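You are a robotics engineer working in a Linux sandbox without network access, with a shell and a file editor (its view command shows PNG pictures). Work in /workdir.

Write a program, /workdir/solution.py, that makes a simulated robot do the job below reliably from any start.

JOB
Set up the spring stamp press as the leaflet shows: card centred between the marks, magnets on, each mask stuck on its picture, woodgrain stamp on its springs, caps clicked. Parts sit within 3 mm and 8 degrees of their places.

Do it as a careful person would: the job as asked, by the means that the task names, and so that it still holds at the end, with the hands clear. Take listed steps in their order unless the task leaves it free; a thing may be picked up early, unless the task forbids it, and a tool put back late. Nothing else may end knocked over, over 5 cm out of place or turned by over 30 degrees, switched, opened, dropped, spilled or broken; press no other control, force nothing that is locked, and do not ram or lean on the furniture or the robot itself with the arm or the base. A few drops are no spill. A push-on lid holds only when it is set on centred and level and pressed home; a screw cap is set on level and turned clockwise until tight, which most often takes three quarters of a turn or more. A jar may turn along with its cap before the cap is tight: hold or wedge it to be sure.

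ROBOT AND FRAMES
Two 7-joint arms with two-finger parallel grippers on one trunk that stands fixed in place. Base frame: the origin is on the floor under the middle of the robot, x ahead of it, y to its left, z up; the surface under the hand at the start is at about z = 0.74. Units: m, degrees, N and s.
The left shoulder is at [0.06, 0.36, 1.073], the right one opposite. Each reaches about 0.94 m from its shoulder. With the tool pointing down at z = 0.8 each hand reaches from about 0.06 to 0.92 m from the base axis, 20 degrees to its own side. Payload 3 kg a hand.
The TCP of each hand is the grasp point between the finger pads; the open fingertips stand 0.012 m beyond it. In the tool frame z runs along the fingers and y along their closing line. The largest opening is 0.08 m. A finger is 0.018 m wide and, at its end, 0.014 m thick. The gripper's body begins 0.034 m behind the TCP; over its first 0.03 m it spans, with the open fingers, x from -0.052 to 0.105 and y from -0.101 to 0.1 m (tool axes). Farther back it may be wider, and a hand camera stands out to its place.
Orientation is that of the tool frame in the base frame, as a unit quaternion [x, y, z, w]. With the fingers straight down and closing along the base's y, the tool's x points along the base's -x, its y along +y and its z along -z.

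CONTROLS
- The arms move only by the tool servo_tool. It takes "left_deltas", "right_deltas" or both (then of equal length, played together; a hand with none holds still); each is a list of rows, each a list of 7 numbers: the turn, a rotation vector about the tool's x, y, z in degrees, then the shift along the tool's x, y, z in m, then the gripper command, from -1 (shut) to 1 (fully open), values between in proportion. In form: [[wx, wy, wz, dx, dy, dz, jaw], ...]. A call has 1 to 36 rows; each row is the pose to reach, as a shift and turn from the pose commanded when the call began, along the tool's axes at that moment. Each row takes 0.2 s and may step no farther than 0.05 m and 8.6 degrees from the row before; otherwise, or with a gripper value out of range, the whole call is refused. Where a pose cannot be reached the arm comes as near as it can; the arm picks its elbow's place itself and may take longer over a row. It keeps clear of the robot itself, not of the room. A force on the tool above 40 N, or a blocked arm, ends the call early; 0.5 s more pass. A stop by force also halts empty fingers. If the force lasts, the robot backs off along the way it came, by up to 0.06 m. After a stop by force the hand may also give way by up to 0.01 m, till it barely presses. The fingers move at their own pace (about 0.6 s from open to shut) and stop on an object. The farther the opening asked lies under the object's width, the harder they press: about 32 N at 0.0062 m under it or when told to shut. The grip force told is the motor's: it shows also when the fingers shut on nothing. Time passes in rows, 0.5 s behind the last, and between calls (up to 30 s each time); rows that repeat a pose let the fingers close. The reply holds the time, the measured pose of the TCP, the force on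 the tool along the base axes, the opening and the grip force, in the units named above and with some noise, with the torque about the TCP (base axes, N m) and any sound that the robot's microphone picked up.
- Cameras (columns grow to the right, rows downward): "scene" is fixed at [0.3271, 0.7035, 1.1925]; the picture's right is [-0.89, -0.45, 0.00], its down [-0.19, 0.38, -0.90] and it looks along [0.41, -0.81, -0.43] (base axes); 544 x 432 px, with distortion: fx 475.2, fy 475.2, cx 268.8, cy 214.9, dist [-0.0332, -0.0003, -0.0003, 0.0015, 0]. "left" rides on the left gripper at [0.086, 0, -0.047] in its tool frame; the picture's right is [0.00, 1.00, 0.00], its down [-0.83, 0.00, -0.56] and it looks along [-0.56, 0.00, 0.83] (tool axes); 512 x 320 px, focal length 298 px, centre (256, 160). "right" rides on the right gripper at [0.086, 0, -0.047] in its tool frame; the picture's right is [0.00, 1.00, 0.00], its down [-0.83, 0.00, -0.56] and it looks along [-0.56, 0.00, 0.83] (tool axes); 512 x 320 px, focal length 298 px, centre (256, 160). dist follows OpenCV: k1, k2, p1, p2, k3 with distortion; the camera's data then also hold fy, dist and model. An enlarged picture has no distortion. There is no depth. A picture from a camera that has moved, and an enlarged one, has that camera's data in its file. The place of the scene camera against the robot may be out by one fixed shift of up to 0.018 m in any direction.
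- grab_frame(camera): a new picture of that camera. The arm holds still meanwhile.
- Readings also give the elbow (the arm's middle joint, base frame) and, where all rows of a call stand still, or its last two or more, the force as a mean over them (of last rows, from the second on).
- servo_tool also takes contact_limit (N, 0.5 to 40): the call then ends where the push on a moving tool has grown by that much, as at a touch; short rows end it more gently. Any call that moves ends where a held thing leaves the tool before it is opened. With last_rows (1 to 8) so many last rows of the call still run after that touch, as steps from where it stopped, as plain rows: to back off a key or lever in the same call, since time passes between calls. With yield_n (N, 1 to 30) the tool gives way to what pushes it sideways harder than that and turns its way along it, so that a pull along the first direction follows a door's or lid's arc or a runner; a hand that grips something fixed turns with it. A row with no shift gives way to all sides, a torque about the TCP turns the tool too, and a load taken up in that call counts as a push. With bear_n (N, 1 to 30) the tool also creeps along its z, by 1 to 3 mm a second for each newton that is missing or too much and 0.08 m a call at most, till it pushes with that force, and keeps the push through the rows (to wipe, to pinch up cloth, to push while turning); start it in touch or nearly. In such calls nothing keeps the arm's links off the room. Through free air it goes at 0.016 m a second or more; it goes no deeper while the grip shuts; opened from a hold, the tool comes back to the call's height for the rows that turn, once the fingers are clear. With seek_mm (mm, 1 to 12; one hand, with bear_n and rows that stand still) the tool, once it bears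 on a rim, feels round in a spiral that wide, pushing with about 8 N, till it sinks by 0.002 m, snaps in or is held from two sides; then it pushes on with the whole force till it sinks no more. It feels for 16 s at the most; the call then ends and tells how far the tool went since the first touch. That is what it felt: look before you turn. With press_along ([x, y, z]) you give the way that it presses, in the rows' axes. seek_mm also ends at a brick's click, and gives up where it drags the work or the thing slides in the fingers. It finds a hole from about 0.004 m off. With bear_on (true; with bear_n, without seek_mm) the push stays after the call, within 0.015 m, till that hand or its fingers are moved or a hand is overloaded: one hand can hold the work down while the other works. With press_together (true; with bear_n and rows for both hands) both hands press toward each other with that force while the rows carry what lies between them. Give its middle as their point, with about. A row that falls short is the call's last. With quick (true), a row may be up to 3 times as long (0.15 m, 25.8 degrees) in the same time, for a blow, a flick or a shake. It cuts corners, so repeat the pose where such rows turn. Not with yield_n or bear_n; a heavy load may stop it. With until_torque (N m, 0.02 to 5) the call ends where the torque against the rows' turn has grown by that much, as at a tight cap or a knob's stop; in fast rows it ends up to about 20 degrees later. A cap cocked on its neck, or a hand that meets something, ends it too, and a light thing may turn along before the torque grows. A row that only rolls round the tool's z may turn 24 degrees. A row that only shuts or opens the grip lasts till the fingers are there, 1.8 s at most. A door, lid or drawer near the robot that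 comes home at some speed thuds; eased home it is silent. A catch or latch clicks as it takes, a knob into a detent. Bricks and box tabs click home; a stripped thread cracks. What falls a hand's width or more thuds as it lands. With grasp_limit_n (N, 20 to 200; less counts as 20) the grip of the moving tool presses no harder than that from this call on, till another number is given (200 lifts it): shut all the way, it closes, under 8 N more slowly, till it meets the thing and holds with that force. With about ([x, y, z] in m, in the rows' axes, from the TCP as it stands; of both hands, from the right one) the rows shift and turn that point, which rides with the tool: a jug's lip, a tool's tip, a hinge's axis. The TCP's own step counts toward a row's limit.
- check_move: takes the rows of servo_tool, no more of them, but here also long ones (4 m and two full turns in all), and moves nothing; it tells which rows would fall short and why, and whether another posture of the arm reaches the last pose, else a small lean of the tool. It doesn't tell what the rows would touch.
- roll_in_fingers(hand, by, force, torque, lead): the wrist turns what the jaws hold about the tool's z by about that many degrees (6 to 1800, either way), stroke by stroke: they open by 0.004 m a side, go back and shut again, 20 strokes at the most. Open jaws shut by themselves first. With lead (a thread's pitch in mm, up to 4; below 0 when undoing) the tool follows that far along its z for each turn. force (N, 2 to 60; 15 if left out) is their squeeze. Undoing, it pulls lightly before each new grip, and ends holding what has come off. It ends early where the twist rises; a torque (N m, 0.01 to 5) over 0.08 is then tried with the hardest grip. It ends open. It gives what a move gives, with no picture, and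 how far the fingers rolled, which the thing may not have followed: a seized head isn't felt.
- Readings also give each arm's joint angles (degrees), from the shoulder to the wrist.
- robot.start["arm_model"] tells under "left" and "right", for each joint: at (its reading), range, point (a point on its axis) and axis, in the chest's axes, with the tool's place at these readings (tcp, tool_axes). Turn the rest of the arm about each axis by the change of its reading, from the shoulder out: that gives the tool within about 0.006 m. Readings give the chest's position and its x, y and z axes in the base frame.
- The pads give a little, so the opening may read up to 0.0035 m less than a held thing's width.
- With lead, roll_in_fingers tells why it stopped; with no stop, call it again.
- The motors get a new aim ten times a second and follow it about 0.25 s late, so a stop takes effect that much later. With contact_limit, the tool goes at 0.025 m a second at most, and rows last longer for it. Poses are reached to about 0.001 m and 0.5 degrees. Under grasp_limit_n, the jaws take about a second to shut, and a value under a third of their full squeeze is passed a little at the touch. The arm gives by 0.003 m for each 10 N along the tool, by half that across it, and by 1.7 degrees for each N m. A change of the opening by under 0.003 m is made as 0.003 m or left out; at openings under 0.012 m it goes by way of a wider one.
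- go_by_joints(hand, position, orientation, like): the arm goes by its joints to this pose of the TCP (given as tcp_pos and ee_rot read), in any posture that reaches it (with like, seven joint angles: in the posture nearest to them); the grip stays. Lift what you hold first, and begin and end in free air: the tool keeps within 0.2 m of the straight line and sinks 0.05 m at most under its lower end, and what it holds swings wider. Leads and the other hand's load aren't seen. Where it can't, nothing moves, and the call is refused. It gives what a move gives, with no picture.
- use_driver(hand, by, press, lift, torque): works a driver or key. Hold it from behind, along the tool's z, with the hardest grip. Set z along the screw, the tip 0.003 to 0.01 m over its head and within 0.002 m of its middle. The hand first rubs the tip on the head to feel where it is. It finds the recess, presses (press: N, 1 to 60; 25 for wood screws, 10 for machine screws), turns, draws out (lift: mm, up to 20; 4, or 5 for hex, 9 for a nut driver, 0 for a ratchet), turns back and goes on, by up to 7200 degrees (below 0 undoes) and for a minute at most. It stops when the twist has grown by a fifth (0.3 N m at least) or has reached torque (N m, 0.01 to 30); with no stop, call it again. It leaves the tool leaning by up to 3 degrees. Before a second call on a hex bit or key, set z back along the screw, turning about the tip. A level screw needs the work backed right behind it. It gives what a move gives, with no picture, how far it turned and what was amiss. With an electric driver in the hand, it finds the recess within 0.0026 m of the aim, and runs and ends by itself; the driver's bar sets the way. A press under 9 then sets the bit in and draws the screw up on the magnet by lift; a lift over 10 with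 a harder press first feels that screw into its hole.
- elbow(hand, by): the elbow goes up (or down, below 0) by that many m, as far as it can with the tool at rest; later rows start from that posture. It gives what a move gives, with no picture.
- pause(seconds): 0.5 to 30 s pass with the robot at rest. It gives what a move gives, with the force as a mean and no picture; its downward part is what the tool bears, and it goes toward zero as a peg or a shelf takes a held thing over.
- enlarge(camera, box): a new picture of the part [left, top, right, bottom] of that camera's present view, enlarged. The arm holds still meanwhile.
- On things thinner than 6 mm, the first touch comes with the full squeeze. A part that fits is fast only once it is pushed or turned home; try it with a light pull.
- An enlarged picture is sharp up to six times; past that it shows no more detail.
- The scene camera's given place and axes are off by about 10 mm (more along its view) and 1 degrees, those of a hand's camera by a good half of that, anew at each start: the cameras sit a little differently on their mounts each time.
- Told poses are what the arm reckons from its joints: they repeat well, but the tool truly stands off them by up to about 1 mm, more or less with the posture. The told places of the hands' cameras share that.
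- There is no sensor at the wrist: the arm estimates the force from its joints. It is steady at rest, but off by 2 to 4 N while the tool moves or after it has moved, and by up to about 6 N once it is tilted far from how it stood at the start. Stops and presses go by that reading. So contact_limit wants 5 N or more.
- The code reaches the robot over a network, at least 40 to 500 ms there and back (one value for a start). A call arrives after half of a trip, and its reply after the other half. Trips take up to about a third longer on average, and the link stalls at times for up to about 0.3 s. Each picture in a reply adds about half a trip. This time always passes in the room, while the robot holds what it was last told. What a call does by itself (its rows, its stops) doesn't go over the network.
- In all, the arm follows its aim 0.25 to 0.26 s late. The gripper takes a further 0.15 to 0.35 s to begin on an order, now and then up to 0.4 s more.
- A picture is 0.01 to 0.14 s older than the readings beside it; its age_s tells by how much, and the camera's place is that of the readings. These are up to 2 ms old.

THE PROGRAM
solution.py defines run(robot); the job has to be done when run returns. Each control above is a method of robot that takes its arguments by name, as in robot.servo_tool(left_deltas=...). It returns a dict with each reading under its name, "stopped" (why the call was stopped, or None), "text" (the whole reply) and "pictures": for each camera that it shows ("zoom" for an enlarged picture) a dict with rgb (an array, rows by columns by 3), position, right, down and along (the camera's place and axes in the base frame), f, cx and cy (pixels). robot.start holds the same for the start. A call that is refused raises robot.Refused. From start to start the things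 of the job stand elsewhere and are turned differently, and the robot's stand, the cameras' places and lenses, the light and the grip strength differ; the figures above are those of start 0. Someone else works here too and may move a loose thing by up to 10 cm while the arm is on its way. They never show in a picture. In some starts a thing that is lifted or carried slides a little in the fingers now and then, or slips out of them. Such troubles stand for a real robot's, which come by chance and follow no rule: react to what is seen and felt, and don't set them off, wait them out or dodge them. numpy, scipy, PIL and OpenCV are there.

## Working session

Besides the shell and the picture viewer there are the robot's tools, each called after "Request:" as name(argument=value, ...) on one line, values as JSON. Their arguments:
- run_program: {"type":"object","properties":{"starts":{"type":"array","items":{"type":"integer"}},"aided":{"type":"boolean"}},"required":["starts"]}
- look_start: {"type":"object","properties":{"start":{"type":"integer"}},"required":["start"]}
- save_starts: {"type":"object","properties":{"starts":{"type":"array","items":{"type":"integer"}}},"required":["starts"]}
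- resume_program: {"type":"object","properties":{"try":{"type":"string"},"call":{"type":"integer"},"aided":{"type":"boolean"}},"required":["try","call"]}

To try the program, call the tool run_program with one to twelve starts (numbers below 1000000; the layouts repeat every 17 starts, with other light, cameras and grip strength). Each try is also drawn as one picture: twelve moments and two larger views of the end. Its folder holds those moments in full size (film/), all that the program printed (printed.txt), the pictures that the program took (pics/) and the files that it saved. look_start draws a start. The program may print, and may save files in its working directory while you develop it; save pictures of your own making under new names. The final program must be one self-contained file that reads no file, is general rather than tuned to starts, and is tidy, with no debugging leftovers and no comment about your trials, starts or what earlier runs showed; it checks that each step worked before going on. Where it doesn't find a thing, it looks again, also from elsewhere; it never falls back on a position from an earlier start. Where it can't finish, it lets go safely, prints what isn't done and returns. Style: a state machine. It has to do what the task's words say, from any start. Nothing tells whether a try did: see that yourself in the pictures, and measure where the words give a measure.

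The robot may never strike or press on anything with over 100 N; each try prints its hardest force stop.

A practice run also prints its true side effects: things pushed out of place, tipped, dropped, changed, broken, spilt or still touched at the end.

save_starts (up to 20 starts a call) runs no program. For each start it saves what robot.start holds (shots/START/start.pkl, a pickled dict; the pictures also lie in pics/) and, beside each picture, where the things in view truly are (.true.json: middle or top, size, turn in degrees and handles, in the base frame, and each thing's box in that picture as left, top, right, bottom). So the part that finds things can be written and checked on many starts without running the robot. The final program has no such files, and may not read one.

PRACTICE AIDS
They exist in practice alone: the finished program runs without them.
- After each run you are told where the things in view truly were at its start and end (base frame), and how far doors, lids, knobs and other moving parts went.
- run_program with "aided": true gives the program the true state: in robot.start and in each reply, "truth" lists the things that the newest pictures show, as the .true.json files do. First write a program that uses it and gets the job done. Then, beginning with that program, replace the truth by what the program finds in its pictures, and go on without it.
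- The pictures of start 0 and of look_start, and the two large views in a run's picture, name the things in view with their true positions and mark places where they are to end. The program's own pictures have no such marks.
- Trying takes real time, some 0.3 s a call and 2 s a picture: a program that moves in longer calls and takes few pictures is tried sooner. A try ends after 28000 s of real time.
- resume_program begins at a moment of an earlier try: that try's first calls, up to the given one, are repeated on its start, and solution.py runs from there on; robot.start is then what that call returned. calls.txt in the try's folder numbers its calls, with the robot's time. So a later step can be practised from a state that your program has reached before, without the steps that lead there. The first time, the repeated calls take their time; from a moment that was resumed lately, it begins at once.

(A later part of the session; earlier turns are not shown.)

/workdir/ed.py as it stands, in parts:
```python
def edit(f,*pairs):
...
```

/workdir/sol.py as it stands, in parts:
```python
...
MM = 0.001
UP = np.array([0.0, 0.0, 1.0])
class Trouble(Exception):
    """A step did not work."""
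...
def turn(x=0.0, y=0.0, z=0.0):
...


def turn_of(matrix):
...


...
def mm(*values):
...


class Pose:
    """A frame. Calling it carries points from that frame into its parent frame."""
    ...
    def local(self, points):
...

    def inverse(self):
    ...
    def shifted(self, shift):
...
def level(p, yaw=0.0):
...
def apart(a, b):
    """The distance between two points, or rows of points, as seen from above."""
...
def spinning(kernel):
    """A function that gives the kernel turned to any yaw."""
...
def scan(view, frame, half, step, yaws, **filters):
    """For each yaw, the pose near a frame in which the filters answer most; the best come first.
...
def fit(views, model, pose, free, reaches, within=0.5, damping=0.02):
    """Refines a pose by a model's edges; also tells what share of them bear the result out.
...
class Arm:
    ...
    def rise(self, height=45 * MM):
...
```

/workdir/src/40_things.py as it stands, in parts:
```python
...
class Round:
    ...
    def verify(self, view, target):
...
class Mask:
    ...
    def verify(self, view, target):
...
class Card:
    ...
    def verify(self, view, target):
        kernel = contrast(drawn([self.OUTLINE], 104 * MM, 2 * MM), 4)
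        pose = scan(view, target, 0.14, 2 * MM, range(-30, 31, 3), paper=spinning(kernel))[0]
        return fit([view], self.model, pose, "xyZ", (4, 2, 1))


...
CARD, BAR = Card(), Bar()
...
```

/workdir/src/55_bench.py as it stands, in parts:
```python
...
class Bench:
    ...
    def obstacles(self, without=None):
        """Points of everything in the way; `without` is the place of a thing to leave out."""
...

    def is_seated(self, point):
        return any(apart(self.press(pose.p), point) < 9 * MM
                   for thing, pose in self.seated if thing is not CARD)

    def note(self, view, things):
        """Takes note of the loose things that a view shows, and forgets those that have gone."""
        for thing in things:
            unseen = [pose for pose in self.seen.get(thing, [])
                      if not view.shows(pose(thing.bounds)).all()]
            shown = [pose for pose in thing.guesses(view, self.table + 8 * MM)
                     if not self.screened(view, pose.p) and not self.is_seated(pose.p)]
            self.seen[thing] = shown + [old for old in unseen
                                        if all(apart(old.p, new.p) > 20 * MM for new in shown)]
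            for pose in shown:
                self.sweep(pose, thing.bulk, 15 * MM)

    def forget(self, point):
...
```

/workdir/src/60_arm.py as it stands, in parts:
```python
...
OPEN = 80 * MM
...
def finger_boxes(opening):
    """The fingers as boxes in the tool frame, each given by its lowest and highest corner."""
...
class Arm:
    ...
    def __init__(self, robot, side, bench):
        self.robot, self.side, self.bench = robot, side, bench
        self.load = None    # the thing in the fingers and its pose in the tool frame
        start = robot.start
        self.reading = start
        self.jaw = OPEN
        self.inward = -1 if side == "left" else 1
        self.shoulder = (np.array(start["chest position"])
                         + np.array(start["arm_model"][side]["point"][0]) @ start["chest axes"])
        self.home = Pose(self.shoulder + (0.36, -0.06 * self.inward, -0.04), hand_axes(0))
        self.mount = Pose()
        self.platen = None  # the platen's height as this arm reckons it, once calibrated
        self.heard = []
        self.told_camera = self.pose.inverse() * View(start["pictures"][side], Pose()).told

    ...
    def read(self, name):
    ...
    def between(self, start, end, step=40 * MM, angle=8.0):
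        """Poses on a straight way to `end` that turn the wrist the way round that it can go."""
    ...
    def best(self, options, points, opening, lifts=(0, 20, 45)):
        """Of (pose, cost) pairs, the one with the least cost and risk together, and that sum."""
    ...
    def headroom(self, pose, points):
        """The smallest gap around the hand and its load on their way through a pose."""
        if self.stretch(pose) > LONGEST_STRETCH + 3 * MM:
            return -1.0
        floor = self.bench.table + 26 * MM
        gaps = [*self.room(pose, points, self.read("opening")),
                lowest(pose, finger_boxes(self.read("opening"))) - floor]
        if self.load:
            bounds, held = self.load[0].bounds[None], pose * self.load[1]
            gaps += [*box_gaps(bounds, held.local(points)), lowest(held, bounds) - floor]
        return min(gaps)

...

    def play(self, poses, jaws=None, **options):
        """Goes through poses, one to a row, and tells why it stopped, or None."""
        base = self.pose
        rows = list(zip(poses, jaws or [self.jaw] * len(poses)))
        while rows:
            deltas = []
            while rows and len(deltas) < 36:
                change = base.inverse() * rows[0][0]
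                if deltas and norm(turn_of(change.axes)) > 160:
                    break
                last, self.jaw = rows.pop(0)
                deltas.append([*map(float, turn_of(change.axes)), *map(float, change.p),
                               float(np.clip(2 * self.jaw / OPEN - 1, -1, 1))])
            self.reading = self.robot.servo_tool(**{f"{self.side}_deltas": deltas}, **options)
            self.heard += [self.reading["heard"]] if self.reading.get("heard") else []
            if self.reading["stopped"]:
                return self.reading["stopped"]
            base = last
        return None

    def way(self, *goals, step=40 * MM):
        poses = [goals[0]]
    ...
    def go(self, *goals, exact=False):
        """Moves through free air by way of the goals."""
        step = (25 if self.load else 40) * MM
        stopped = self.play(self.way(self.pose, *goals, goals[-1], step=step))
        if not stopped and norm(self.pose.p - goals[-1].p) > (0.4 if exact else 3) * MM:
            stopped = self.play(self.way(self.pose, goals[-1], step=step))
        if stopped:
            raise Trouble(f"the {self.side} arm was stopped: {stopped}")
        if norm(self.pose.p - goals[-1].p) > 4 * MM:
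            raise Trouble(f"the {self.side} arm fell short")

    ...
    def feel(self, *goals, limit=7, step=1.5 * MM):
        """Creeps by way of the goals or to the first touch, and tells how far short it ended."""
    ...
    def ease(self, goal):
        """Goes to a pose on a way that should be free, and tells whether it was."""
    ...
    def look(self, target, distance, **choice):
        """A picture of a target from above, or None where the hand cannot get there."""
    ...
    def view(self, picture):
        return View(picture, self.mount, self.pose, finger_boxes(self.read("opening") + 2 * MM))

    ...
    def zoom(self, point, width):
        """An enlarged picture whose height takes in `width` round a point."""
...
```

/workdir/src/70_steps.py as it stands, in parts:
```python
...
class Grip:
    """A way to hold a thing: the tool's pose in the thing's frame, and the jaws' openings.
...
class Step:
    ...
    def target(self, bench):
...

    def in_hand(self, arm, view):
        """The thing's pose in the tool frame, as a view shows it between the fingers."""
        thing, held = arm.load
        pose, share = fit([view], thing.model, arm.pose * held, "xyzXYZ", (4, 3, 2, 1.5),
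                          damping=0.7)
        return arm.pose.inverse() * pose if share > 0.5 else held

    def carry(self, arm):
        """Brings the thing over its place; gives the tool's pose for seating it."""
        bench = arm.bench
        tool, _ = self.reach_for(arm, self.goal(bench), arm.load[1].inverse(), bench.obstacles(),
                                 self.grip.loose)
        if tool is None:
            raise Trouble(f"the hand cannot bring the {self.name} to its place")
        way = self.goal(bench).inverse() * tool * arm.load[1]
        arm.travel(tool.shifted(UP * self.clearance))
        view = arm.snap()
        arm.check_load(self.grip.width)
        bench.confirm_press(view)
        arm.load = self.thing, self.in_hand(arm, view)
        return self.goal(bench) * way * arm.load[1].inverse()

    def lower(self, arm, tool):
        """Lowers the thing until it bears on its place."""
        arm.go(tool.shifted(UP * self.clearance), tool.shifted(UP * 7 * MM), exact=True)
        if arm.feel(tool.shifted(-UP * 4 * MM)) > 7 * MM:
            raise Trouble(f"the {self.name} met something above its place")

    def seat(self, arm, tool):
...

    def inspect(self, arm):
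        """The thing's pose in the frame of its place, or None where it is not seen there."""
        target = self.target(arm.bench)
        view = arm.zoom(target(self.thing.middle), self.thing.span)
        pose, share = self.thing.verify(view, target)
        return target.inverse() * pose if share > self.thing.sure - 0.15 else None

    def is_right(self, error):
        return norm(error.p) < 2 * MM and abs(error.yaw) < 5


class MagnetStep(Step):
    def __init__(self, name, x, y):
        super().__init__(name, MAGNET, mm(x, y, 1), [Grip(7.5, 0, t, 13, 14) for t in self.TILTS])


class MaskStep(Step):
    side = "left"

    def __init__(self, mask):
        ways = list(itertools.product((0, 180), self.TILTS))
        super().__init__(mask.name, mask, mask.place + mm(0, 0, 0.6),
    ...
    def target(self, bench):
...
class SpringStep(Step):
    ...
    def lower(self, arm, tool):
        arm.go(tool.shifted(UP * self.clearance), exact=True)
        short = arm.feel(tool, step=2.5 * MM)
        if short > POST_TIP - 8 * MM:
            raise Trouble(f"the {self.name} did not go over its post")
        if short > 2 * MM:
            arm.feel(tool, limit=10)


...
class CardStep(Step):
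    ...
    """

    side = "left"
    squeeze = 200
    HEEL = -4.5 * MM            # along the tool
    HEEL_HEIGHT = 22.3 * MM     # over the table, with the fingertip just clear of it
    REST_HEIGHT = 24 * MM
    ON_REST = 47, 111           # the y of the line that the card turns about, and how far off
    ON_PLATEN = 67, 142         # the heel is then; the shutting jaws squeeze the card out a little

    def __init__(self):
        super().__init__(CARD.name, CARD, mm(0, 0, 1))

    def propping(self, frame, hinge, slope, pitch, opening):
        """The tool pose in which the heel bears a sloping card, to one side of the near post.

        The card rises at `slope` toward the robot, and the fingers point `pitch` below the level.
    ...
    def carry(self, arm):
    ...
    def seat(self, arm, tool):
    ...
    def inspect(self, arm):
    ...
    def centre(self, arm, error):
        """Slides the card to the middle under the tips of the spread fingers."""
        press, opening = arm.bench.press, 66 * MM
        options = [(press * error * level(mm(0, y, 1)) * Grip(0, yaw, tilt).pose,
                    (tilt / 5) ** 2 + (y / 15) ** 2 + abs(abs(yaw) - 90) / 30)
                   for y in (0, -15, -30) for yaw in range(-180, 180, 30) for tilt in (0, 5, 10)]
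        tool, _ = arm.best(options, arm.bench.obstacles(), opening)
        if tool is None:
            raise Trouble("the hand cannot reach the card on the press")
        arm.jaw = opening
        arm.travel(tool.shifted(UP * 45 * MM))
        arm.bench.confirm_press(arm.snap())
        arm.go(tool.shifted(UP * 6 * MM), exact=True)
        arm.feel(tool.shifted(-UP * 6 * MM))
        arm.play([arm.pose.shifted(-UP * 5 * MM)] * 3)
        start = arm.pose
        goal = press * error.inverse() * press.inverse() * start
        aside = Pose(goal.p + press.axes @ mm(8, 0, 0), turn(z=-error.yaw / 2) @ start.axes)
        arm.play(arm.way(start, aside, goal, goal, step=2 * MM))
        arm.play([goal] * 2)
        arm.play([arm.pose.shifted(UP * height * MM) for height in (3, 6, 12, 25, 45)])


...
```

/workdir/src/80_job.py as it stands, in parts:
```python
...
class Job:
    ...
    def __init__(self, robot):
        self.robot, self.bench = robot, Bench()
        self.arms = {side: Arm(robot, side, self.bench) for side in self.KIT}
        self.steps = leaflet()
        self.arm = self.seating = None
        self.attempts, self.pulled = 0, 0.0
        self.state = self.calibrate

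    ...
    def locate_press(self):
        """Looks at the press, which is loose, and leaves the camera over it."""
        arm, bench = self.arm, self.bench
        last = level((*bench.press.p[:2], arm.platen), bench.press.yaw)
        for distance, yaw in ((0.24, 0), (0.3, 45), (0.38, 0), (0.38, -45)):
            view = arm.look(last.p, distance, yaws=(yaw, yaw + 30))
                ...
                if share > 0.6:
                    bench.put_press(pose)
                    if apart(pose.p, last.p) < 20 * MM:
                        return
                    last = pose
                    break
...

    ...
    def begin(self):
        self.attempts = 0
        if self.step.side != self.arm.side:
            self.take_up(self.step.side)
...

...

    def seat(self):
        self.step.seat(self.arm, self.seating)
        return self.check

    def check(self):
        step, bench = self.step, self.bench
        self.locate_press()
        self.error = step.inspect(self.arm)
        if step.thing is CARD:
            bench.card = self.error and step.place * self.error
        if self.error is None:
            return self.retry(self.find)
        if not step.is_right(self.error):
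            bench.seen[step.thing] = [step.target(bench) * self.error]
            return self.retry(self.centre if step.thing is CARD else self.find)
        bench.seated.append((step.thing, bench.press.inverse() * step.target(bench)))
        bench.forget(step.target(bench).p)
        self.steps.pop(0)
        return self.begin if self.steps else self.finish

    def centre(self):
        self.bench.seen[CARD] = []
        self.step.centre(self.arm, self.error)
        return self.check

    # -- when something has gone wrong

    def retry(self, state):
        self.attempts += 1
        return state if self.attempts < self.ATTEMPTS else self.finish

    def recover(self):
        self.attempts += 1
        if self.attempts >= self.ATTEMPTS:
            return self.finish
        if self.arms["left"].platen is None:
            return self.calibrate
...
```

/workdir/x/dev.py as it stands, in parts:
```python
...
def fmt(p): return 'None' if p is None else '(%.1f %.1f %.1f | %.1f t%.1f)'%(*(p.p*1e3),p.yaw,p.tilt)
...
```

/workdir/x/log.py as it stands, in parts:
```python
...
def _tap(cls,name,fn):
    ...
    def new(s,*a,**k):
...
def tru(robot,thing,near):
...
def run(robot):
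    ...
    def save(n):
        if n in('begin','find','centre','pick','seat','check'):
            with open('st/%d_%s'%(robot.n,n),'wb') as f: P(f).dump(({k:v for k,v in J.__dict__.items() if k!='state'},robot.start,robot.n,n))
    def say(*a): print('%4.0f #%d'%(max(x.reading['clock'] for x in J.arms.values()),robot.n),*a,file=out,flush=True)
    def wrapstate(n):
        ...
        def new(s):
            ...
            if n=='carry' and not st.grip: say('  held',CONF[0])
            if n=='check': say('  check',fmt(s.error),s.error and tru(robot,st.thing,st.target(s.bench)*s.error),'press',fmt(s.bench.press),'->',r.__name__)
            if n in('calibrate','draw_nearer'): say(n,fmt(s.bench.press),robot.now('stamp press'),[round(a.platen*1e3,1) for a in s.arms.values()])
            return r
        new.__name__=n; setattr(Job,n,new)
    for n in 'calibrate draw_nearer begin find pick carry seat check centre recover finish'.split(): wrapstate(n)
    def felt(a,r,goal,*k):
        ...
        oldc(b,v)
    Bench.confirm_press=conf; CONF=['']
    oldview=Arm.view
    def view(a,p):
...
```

```bash
/workdir/L | sed 's/\.0 / /g'
```

```text
== runs/023_start1
 199 #118 (661.1 34.3 756.8 | -88.6 t0.0)
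 202 #121 h2 (607 -8 773 y-89 t0) (607 -8 756 y-89 t0) (661 35 770 y163 t0) (660.8 34.5 779.3 | -88.5 t179.8) [1.2, 0.8, 0.0] 
 203 #123 open (607 -8 773 y-89 t0) (607 -8 756 y-89 t0) (660 35 767 y163 t0) (660.8 34.6 779.2 | -88.5 t179.8) [1.4, 0.7, 0.1] 
 206 #127 regrip (607 -8 773 y-89 t0) (607 -8 756 y-89 t0) (661 35 767 y163 t0) (661.1 34.1 775.1 | -88.5 t179.6) [2.1, 0.8, 1.3] 
 207 #129 h1 (605 -9 773 y-89 t0) (607 -8 756 y-89 t0) (661 35 770 y163 t0) (661 34 778.1 | -88.5 t179.8) [1.0, 1.0, -1.0] 
 208 #131 h2 (605 -9 773 y-89 t0) (607 -8 756 y-89 t0) (660 36 771 y163 t0) (660.8 34.9 779.1 | -88.5 t179.8) [1.0, 0.6, -2.6] 
 209 #133 h3 (605 -9 773 y-89 t0) (607 -8 756 y-89 t0) (661 35 770 y163 t0) (661.1 33.9 779 | -88.5 t179.8) [1.6, 0.6, -1.0] 
 210 #135 h5 (605 -9 773 y-89 t0) (607 -8 756 y-89 t0) (661 36 774 y163 t0) (662.1 34.2 782.4 | -88.5 t179.6) [0.6, 0.9, -1.2] 
 211 #137 h8 (605 -9 773 y-89 t0) (607 -8 756 y-89 t0) (660 36 776 y163 t0) (660.7 34.9 784.3 | -88.5 t179.9) [1.8, 1.3, -1.3] 
 214 #141 h3 (605 -9 773 y-89 t0) (607 -8 756 y-89 t0) (660 36 771 y163 t0) (660.5 35 779.2 | -88.5 t179.9) [0.2, 0.9, 0.3] 
 215 #143 h2 (605 -9 773 y-89 t0) (607 -8 756 y-89 t0) (660 35 771 y163 t0) (660.9 33.8 779.4 | -88.5 t179.9) [0.7, 1.0, 0.0] 
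 216 #145 h1 (605 -9 773 y-89 t0) (607 -8 756 y-89 t0) (661 36 768 y163 t0) (661.3 34.9 776.9 | -88.5 t179.3) [0.5, 1.0, 0.3] 
 217 #147 h0 (606 -8 773 y-89 t0) (607 -8 756 y-89 t0) (661 34 768 y163 t0) (661.6 33.7 776.7 | -88.5 t179.9) [1.3, 0.7, -0.1] 
 218 #149 h-1 (606 -8 773 y-89 t0) (607 -8 756 y-89 t0) (661 36 768 y163 t1) (661.1 34.9 776.9 | -88.5 t179.5) [0.4, 0.2, -0.3] 
 219 #151 h-2 (606 -8 773 y-89 t0) (607 -8 756 y-89 t0) (660 34 767 y163 t0) (660.6 33.8 775.7 | -88.5 t179.8) [0.4, 0.4, 5.0] 
 220 #153 h-3 (606 -8 773 y-89 t0) (607 -8 756 y-89 t0) (660 35 767 y163 t0) (660.8 33.8 775.7 | -88.5 t179.8) [-0.2, 0.3, 6.5] 
 222 #155 open (606 -8 773 y-89 t0) (607 -8 756 y-89 t0) (660 34 767 y163 t0) (660.7 33.6 775.6 | -88.5 t179.9) [0.4, 1.2, 0.4] 
 224 #158 up (606 -8 773 y-89 t0) (607 -8 756 y-89 t0) (660 34 767 y163 t0) (660.5 33.4 820.5 | -88.5 t179.9) [0.3, 1.4, -0.7] 
```

```bash
cd /workdir
cat > x/e6.py <<'E'
RESUME=('021',118)
def experiment(J,robot,say):
    arm=J.arm; arm.rise(.02); base=arm.pose; cmd=Pose(); say(robot.reply['text'][:700])
    def mv(d,rows=1,t=''):
        nonlocal cmd
        d=np.array(d,float)*MM
        arm.reading=robot.servo_tool(right_deltas=[[0,0,0,*map(float,d*min(1,(k+1)/max(1,rows-2))),-1.] for k in range(rows)])
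        cmd=cmd*Pose(d); e=(base*cmd).inverse()*arm.pose
        say(t,d*1e3,rows,np.round(e.p*1e3,1),np.round(turn_of(e.axes),1))
    for d,r in [((0,0,0),1),((0,0,0),3),((0,0,-1),1),((0,0,-1),1),((0,0,-1),3),((0,0,1),1),((0,0,1),1),((0,0,0),5),((0,.5,0),1),((0,.5,0),1),((0,-.5,0),1),((0,0,-10),3),((0,0,0),1),((0,0,10),3),((0,0,-10),12),((0,0,10),12),((0,0,0),1)]: mv(d,r)
E
./build x/dev.py x/log.py x/e6.py
```

```text
(no output)
```

Request:
resume_program(try="021_start1", call=118)

```text
start 1: the program ran to its end; ended at 220 s after 18 calls; force stops 0; side effects: sp magnet0 is still touched; picture: runs/024_start1/film.png
truly, at the start (base frame, m): spring stamp press middle [0.607, -0.008, 0.773], turned -89.0 degrees; stamped card panel middle [0.517, 0.159, 0.764], turned -88.0 degrees; blue maple mask middle [0.722, 0.152, 0.756], turned -111.0 degrees; blue birch mask middle [0.727, 0.248, 0.756], turned -66.0 degrees; blue beech mask middle [0.72, 0.2, 0.756], turned -81.0 degrees; blue large acorn mask middle [0.668, 0.229, 0.756], turned -106.0 degrees; blue small acorn mask middle [0.666, 0.169, 0.756], turned -81.0 degrees; woodgrain stamp bar middle [0.669, -0.18, 0.776], turned -101.0 degrees; coil spring middle [0.702, -0.333, 0.764], turned -101.0 degrees; red knob magnet middle [0.6, -0.295, 0.758], turned 72.0 degrees; coil spring middle [0.692, -0.386, 0.764], turned -101.0 degrees; red knob magnet middle [0.584, -0.365, 0.758], turned -101.0 degrees; yellow post cap middle [0.648, -0.322, 0.757], turned -101.0 degrees; yellow post cap middle [0.638, -0.375, 0.757], turned -101.0 degrees; card rest middle [0.527, 0.159, 0.752], turned -88.0 degrees; stamp rest middle [0.669, -0.18, 0.75], turned -101.0 degrees
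truly, at the end (base frame, m): spring stamp press middle [0.607, -0.008, 0.773], turned -89.0 degrees; stamped card panel middle [0.607, -0.008, 0.756], turned -89.0 degrees; blue maple mask middle [0.722, 0.152, 0.756], turned -111.0 degrees; blue birch mask middle [0.727, 0.248, 0.756], turned -66.0 degrees; blue beech mask middle [0.72, 0.2, 0.756], turned -81.0 degrees; blue large acorn mask middle [0.668, 0.229, 0.756], turned -106.0 degrees; blue small acorn mask middle [0.666, 0.169, 0.756], turned -81.0 degrees; red knob magnet middle [0.66, 0.035, 0.811], turned 163.0 degrees; black mask tile middle [0.7, 0.197, 0.743], turned -91.0 degrees; card rest middle [0.525, 0.159, 0.752], turned -89.0 degrees; stamp rest middle [0.669, -0.18, 0.75], turned -101.0 degrees; leaflet middle [0.911, -0.024, 0.873], turned -90.0 degrees; acorn cut-out middle [0.535, 0.418, 0.769], turned -90.0 degrees; green beech leaf cut-out middle [0.675, 0.342, 0.787], turned -90.0 degrees; acorn cut-out middle [0.605, 0.342, 0.769], turned -90.0 degrees; toadstool cut-out middle [0.605, 0.418, 0.771], turned -90.0 degrees
```

```bash
/workdir/L | sed 's/\.0 / /g'
```

```text
== runs/024_start1
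 200 #119 clock: 200.5
left_tcp_pos: [0.4186, 0.4195, 1.0329]
left_ee_rot: [0.0, 1.0, 0.002, 0.001]
left_ft_force: [1.2, -0.3, 0.5]
left_wrist_torque: [-0.24, -0.07, 0.08]
left_opening: 0.0659
left_grip_force: 0.0
left_joint angles: [-26.2, -31.7, 16.7, 154.5, 10.3, 56.4, -17.7]
left_elbow: [-0.018, 0.295, 1.3831]
right_tcp_pos: [0.6609, 0.034, 0.8189]
right_ee_rot: [0.713, -0.701, -0.001, -0.001]
right_ft_force: [0.2, 1.1, -0.8]
right_wrist_torque: [-0.13, 0.08, 0.1]
right_opening: 0.0122
right_grip_force: 19.0
right_joint angles: [6.6, 55.2, 35.1, 82.3, -35.6, 53.8, -39.7]
right_elbow: [0.351, -0.2788, 1.1979]
right joints allow a turn about the tool's z of: [200.0, -180.0]
chest position: [0.0, -0.
 201 #120  [0. 0. 0.] 1 [0.  0.  0.1] [0. 0. 0.]
 202 #121  [0. 0. 0.] 3 [0.  0.  0.1] [0. 0. 0.]
 203 #122  [ 0.  0. -1.] 1 [ 0.2 -0.3 -0.1] [0. 0. 0.]
 204 #123  [ 0.  0. -1.] 1 [-0.  -0.   0.2] [0. 0. 0.]
 205 #124  [ 0.  0. -1.] 3 [ 0.1 -0.3 -0.1] [0. 0. 0.]
 206 #125  [0. 0. 1.] 1 [ 0.1 -0.3  0.2] [0. 0. 0.]
 207 #126  [0. 0. 1.] 1 [ 0.2 -0.1  0.4] [0. 0. 0.]
 208 #127  [0. 0. 0.] 5 [ 0.2 -0.2  0.3] [0. 0. 0.]
 209 #128  [0.  0.5 0. ] 1 [ 0.2 -0.7  0.3] [0. 0. 0.]
 210 #129  [0.  0.5 0. ] 1 [-0.7 -0.   0.1] [0. 0. 0.]
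 211 #130  [ 0.  -0.5  0. ] 1 [-0.6  0.5  0.4] [0. 0. 0.]
 212 #131  [  0.   0. -10.] 3 [0.3 0.4 0.3] [0. 0. 0.]
 213 #132  [0. 0. 0.] 1 [0.3 0.4 0.2] [0. 0. 0.]
 214 #133  [ 0.  0. 10.] 3 [-0.6  0.5 -0.4] [0. 0. 0.]
 217 #134  [  0.   0. -10.] 12 [-0.5  0.2 -0.1] [0. 0. 0.]
 220 #135  [ 0.  0. 10.] 12 [-0.6  0.1 -0.5] [0. 0. 0.]
 220 #136  [0. 0. 0.] 1 [-0.6  0.1 -0.6] [0. 0. 0.]
```

```bash
cd /workdir
python3 - <<'E'
from ed import *
edit('src/60_arm.py','''        base = self.pose
        rows = list''','''        base = self.reckoned_aim()
        rows = list''','''            if self.reading["stopped"]:
                return self.reading["stopped"]
            base = last
        return None
''','''            if self.reading["stopped"]:
                self.aim = self.pose
                return self.reading["stopped"]
            self.aim = base = last
        return None
''','''    def play(self, poses''','''    def reckoned_aim(self):
        """The pose that the motors aim at; the joints stick a little to either side of it."""
        off = self.aim.inverse() * self.pose
        if norm(off.p) > 1.5 * MM or norm(turn_of(off.axes)) > 1.2:
            return self.pose
        return self.aim * Pose(off.p / 3, turn(*turn_of(off.axes) / 3))

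    def play(self, poses''',"        self.jaw = OPEN\n","        self.aim, self.jaw = self.pose, OPEN\n",
"(0.4 if exact else 3)","(0.7 if exact else 3)",
'finger_boxes(self.read("opening") + 2 * MM))','finger_boxes(self.read("opening")))')
between('src/70_steps.py','    def in_hand(self','    def carry(self','''    def in_hand(self, arm, view):
        """The thing's pose in the tool frame, as a view shows it between the fingers."""
        thing, held = arm.load

        def model(view, tool):
            return [(held(outline), *rest) for outline, *rest in thing.model(view, tool * held)]

        tool, _ = fit([view], model, arm.pose, "z", (8, 4), damping=0.2)
        tool, share = fit([view], model, tool, "xyzYZ", (3, 2, 1.5), 0.7,
                          np.array([1.5, 3, 0.3, 0.5, 0.7]))
        return arm.pose.inverse() * tool * held if share > 0.5 else held

''')
edit('src/70_steps.py','''        arm.go(tool.shifted(UP * self.clearance), tool.shifted(UP * 7 * MM), exact=True)
        if arm.feel(tool.shifted(-UP * 4 * MM)) > 7 * MM:
''','''        arm.go(tool.shifted(UP * self.clearance), exact=True)
        if arm.feel(tool.shifted(-UP * 4 * MM)) > 7 * MM:
''','''        view = arm.zoom(target(self.thing.middle), self.thing.span)
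        pose, share = self.thing.verify(view, target)
''','''        arm.look(target(self.thing.middle), 0.2 + self.thing.span / 5)
        view = arm.zoom(target(self.thing.middle), self.thing.span)
        pose, share = self.thing.verify(view, target)
''','''[Grip(7.5, 0, t, 13, 14) for t in self.TILTS])
''','''[Grip(7.5, 0, t, 13, 14) for t in self.TILTS])

    def lower(self, arm, tool):
        """Stops just short of the card: held any closer, the magnet would jerk the press."""
        arm.go(tool.shifted(UP * self.clearance), exact=True)
        if not arm.ease(tool.shifted(UP * 3.3 * MM)):
            raise Trouble(f"the {self.name} met something above its place")
''')
between('src/70_steps.py','    def inspect(self, arm):\n        target = self.target(arm.bench)\n        pose, share = CARD','        arm.jaw = opening','''    def inspect(self, arm):
        return arm.bench.card and self.place.inverse() * arm.bench.card

    def is_right(self, error):
        return norm(error.p) < 2.5 * MM and abs(error.yaw) < 3

    def centre(self, arm):
        """Slides the card to the middle under the tips of the spread fingers.

        It goes by a detour, since the card only turns with the fingers while it slides.
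        """
        press, error, opening = arm.bench.press, self.inspect(arm), 66 * MM
        options = [(press * error * level(mm(0, y, 1)) * Grip(0, yaw, tilt).pose,
                    (tilt / 5) ** 2 + (y / 15) ** 2 + abs(abs(yaw) - 90) / 30)
                   for y in (0, -15, 15, -30) for yaw in range(-180, 180, 15) for tilt in (0, 5, 10)]
        tool, _ = arm.best(options, arm.bench.obstacles(), opening)
        if tool is None:
            raise Trouble("the hand cannot reach the card on the press")
''')
edit('src/70_steps.py',"ON_PLATEN = 67, 142","ON_PLATEN = 62, 142")
between('src/80_job.py','    def seat(self):','    # -- when something','''    def seat(self):
        self.step.seat(self.arm, self.seating)
        return self.check_card

    def check_card(self):
        """Sees where the press and the card are now, and whether the card needs centring."""
        bench, laying = self.bench, self.step is self.card_step
        card, share = CARD.verify(self.locate_press(), self.card_step.target(bench))
        if share > 0.55 or laying:
            bench.card = bench.press.inverse() * card if share > 0.55 else None
        error, slack = self.card_step.inspect(self.arm), 1 if laying else 1.6
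        if error and self.slides < 5 and BAR not in [thing for thing, _ in bench.seated]:
            if norm(error.p) > slack * 1.2 * MM or abs(error.yaw) > slack * 0.9:
                return self.centre
        return self.check

    def centre(self):
        self.slides += 1
        self.bench.seen[CARD] = []
        self.card_step.centre(self.arm)
        return self.check_card

    def check(self):
        step, bench = self.step, self.bench
        error = step.inspect(self.arm)
        if error is None:
            return self.retry()
        if not step.is_right(error):
            bench.seen[step.thing] = [step.target(bench) * error, *bench.seen[step.thing]]
            return self.retry()
        bench.seated.append((step.thing, bench.press.inverse() * step.target(bench)))
        bench.forget(step.target(bench).p)
        self.steps.pop(0)
        return self.begin if self.steps else self.finish

''')
edit('src/80_job.py','''    def retry(self, state):
        self.attempts += 1
        return state if self.attempts < self.ATTEMPTS else self.finish
''','''    def retry(self):
        self.attempts += 1
        return self.find if self.attempts < self.ATTEMPTS else self.finish
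''',"            return self.check\n        self.locate_press()","            return self.check_card\n        self.locate_press()",
"        self.attempts = 0\n        if self.step.side","        self.attempts = self.slides = 0\n        if self.step.side",
"        self.attempts, self.pulled = 0, 0.0\n","        self.card_step = self.steps[0]\n        self.attempts, self.slides, self.pulled = 0, 0, 0.0\n",
'''                    if apart(pose.p, last.p) < 20 * MM:
                        return
''','''                    if apart(pose.p, last.p) < 20 * MM:
                        return view
''','"""Looks at the press, which is loose, and leaves the camera over it."""','"""Looks at the press, which is loose, and gives the view in which it was found."""')
edit('src/55_bench.py','''            self.seen[thing] = shown + [old for old in unseen
                                        if all(apart(old.p, new.p) > 20 * MM for new in shown)]
''','''            kept = [old for old in unseen if all(apart(old.p, new.p) > 20 * MM for new in shown)]
            self.seen[thing] = sorted(shown + kept, key=lambda pose: not self.on_press(pose.p))
''','''    def is_seated(self''','''    def on_press(self, point):
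        return (abs(self.press.local(point)[:2]) < mm(85, 118)).all()

    def is_seated(self''')
edit('src/40_things.py','''        pose = scan(view, target, 0.14, 2 * MM, range(-30, 31, 3), paper=spinning(kernel))[0]
        return fit([view], self.model, pose, "xyZ", (4, 2, 1))
''','''        guess = scan(view, target, 0.14, 2 * MM, range(-30, 31, 3), paper=spinning(kernel))[0]
        return max((fit([view], self.model, pose, "xyZ", (4, 2, 1)) for pose in (target, guess)),
                   key=lambda result: result[1])
''')
edit('x/log.py',"if n in('begin','find','centre','pick','seat','check'):","if n in('begin','find','centre','pick','carry','seat','check_card'):",
"carry seat check centre","carry seat check_card check centre",
"""            if n=='check': say('  check',fmt(s.error),s.error and tru(robot,st.thing,st.target(s.bench)*s.error),'press',fmt(s.bench.press),'->',r.__name__)
""","""            if n=='check_card': CONF[1]='card %s press %s'%(fmt(s.bench.card),fmt(s.bench.press))
            if n=='check_card' and r.__name__!='check': say('  '+CONF[1],'->',r.__name__)
            if n=='check': e=CONF[2]; say('  check',fmt(e),e and tru(robot,st.thing,st.target(s.bench)*e),CONF[1],'->',r.__name__)
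""","CONF=['']\n","CONF=['','',None]\n    for c in (Step,CardStep): _tap(c,'inspect',lambda s,r,*a:CONF.__setitem__(2,r))\n")
E
./build x/dev.py x/log.py
```

```text
(no output)
```

Request:
run_program(starts=[1], aided=true)

```text
start 1: the program ran to its end; ended at 306 s after 186 calls; force stops 0; side effects: sp magnet1 is still touched; picture: runs/025_start1/film.png
truly, at the start (base frame, m): spring stamp press middle [0.607, -0.008, 0.773], turned -89.0 degrees; stamped card panel middle [0.517, 0.159, 0.764], turned -88.0 degrees; blue maple mask middle [0.722, 0.152, 0.756], turned -111.0 degrees; blue birch mask middle [0.727, 0.248, 0.756], turned -66.0 degrees; blue beech mask middle [0.72, 0.2, 0.756], turned -81.0 degrees; blue large acorn mask middle [0.668, 0.229, 0.756], turned -106.0 degrees; blue small acorn mask middle [0.666, 0.169, 0.756], turned -81.0 degrees; woodgrain stamp bar middle [0.669, -0.18, 0.776], turned -101.0 degrees; coil spring middle [0.702, -0.333, 0.764], turned -101.0 degrees; red knob magnet middle [0.6, -0.295, 0.758], turned 72.0 degrees; coil spring middle [0.692, -0.386, 0.764], turned -101.0 degrees; red knob magnet middle [0.584, -0.365, 0.758], turned -101.0 degrees; yellow post cap middle [0.648, -0.322, 0.757], turned -101.0 degrees; yellow post cap middle [0.638, -0.375, 0.757], turned -101.0 degrees; card rest middle [0.527, 0.159, 0.752], turned -88.0 degrees; stamp rest middle [0.669, -0.18, 0.75], turned -101.0 degrees
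truly, at the end (base frame, m): spring stamp press middle [0.606, -0.01, 0.773], turned -89.0 degrees; stamped card panel middle [0.609, -0.007, 0.756], turned -90.0 degrees; blue maple mask middle [0.722, 0.152, 0.756], turned -111.0 degrees; blue birch mask middle [0.727, 0.248, 0.756], turned -66.0 degrees; blue beech mask middle [0.72, 0.2, 0.756], turned -81.0 degrees; blue large acorn mask middle [0.668, 0.229, 0.756], turned -106.0 degrees; blue small acorn mask middle [0.666, 0.169, 0.756], turned -81.0 degrees; woodgrain stamp bar middle [0.669, -0.18, 0.776], turned -101.0 degrees; coil spring middle [0.702, -0.333, 0.764], turned -101.0 degrees; red knob magnet middle [0.692, 0.052, 0.765], turned 166.0 degrees; coil spring middle [0.692, -0.386, 0.764], turned -101.0 degrees; red knob magnet middle [0.419, -0.42, 1.022], turned -100.0 degrees; yellow post cap middle [0.648, -0.322, 0.757], turned -101.0 degrees; yellow post cap middle [0.638, -0.375, 0.757], turned -101.0 degrees; toadstool cut-out middle [0.605, 0.418, 0.771], turned -90.0 degrees; acorn cut-out middle [0.605, 0.342, 0.769], turned -90.0 degrees
far magnet: the far magnet met something above its place
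far magnet: the far magnet met something above its place
far magnet: the far magnet met something above its place
far magnet: the press is no longer where it was
far magnet: the press is no longer where it was
Not done: far magnet, near magnet, beech mask, birch mask, maple mask, small acorn mask, large acorn mask, far spring, near spring, stamp bar, far cap, near cap
```

```bash
cd /workdir; sed -i "s/cat \$d\/log.txt \$d\/printed.txt; done/cat \$d\/log.txt; done | sed 's\/ t0\\\\.0\/\/g; s\/np.float64\/\/g; s\/ t0\\\\\/0\/\/g; s\/ y0\\\\.0\/\/g'/" L; cat L; ./L
```

```text
#!/bin/sh
# logs of the last run (or of run $1)
cd /workdir; n=${1:-$(ls -d runs/* | tail -1 | cut -c6-8)}; for d in runs/${n}_*; do echo "== $d"; cat $d/log.txt; done | sed 's/ t0\.0//g; s/np.float64//g; s/ t0\/0//g; s/ y0\.0//g'
== runs/025_start1
  46 #26     feel short 8.1  [0.7, 0.7, 0.6]
  93 #52     feel short 8.1  [0.5, 1.2, 0.8]
  94 #53 calibrate (606.4 -7.9 755.6 | -88.9) (607.0 -8.0 773.0 y-89.0 t0) [(755.6), (755.9)]
  94 #53 draw_nearer (606.4 -7.9 755.6 | -88.9) (607.0 -8.0 773.0 y-89.0 t0) [(755.6), (755.9)]
  99 #58 find:card (516.2 159.1 765.7 | -88.4) err(-0.8 0.1 1.2 y-0.4)
 120 #66   pick (516.5 159.1 765.1 | -88.4) err(-19.5 -0.9 -53.4 y-2.4 t0/30) op 0.0 hand yaw -89 tilt 0 
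 123 #68   held conf (0.1 0.4 0.0 | 0.0) 1.00
 137 #75   card (1.8 6.7 1.0 | 5.4) press (606.6 -7.4 755.6 | -89.0) -> centre
 144 #79     feel short 5.4  [1.1, 0.7, 0.8]
 152 #85   card (-0.0 1.3 1.0 | 1.4) press (606.5 -7.6 755.6 | -89.0) -> centre
 160 #90     feel short 5.4  [0.7, 0.8, 1.5]
 169 #96   card (-1.6 -0.1 1.0 | 0.2) press (606.5 -7.5 755.6 | -89.0) -> centre
 175 #100     feel short 5.4  [1.2, 0.0, 0.6]
 184 #106   check (0.8 -0.2 0.0 | -0.4) err(-0.8 0.8 0.1 y-0.4) card (0.8 -0.2 1.0 | -0.4) press (606.4 -7.4 755.6 | -89.0) -> begin
 195 #113 find:far magnet (601.4 -295.3 745.9 | 0.0) err(1.4 -0.3 -2.1)
 205 #120   pick (600.5 -295.9 747.7 | 0.0) err(0.5 -0.9 -30.3) op 0.0122 hand yaw 0 tilt 0 
 210 #122   held (-4.6 0.4 3.1 | -0.0 t1.0) err(-0.1 -5.0 2.6) op 0.0122 conf (0.0 0.0 0.0 | 0.3) 0.60
 213 #124     feel short 0.5  [0.8, 1.4, 0.0]
 220 #131   check (-3.7 -1.9 0.0 | 0.0) err(0.6 -0.4 0.9) card (1.5 -1.1 1.0 | -0.4) press (608.3 -8.0 755.9 | -89.0) -> find
 228 #140 find:far magnet (584.6 -367.9 742.1 | 0.0) err(0.6 -2.9 -5.9)
 238 #146   pick (584.0 -365.1 747.8 | 0.0) err(-0.0 -1.1 -30.2) op 0.0122 hand yaw 0 tilt 0 
 243 #148     conf (-0.0 0.5 0.0 | 0.3) 0.59
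 243 #148   held (-1.9 0.1 -1.4 | -0.2 t1.7) err(0.8 -1.5 0.7 t1/0) op 0.0122 conf (-0.0 0.5 0.0 | 0.3) 0.59
 246 #151     feel short 15.6  [0.8, 1.2, -0.6]
 248 #152     feel short 13.0  [1.2, -0.2, 0.4]
 248 #152 !! seat:far magnet Trouble('the far magnet met something above its place')
 256 #157     conf (-3.0 1.1 0.0 | 0.9) 0.43
 256 #157   held (-2.7 0.4 2.8 | -0.3 t2.5) err(0.6 -2.1 -0.0 t1/11) op 0.0122 conf (-3.0 1.1 0.0 | 0.9) 0.43
 259 #159     feel short 14.5  [1.2, 1.3, -0.6]
 260 #160     feel short 11.1  [-0.2, 2.2, 0.3]
 260 #160 !! seat:far magnet Trouble('the far magnet met something above its place')
 268 #165     conf (-4.9 0.2 0.0 | 0.5) 0.49
 268 #165   held (-3.6 0.4 3.3 | -0.2 t3.1) err(-0.0 -3.5 0.3 t1/12) op 0.0122 conf (-4.9 0.2 0.0 | 0.5) 0.49
 271 #167     feel short 11.3  [0.6, 0.2, 2.1]
 273 #168     feel short 9.2  [1.0, 1.2, 0.0]
 273 #168 !! seat:far magnet Trouble('the far magnet met something above its place')
 291 #179     conf (0.4 0.5 0.0 | 0.3) 0.31
 291 #179 !! carry:far magnet Trouble('the press is no longer where it was')
 298 #184     conf (-0.0 0.4 0.0 | 0.3) 0.31
 298 #184 !! carry:far magnet Trouble('the press is no longer where it was')
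```

```bash
cd /workdir; wc -l src/*.py; cat build
```

```text
   23 src/10_head.py
   98 src/20_geometry.py
  251 src/30_seeing.py
  244 src/40_things.py
   62 src/50_calibration.py
   74 src/55_bench.py
  286 src/60_arm.py
  336 src/70_steps.py
  257 src/80_job.py
 1631 total
#!/bin/sh
cd /workdir; python3 - "$@" <<'P'
import glob,sys
t='\n\n'.join(open(f).read().rstrip('\n')+'\n' for f in sorted(glob.glob('src/*.py')))
open('sol.py','w').write(t)
for f in sys.argv[1:]: t+='\n\n'+open(f).read()
open('solution.py','w').write(t); compile(t,'solution.py','exec')
P
```

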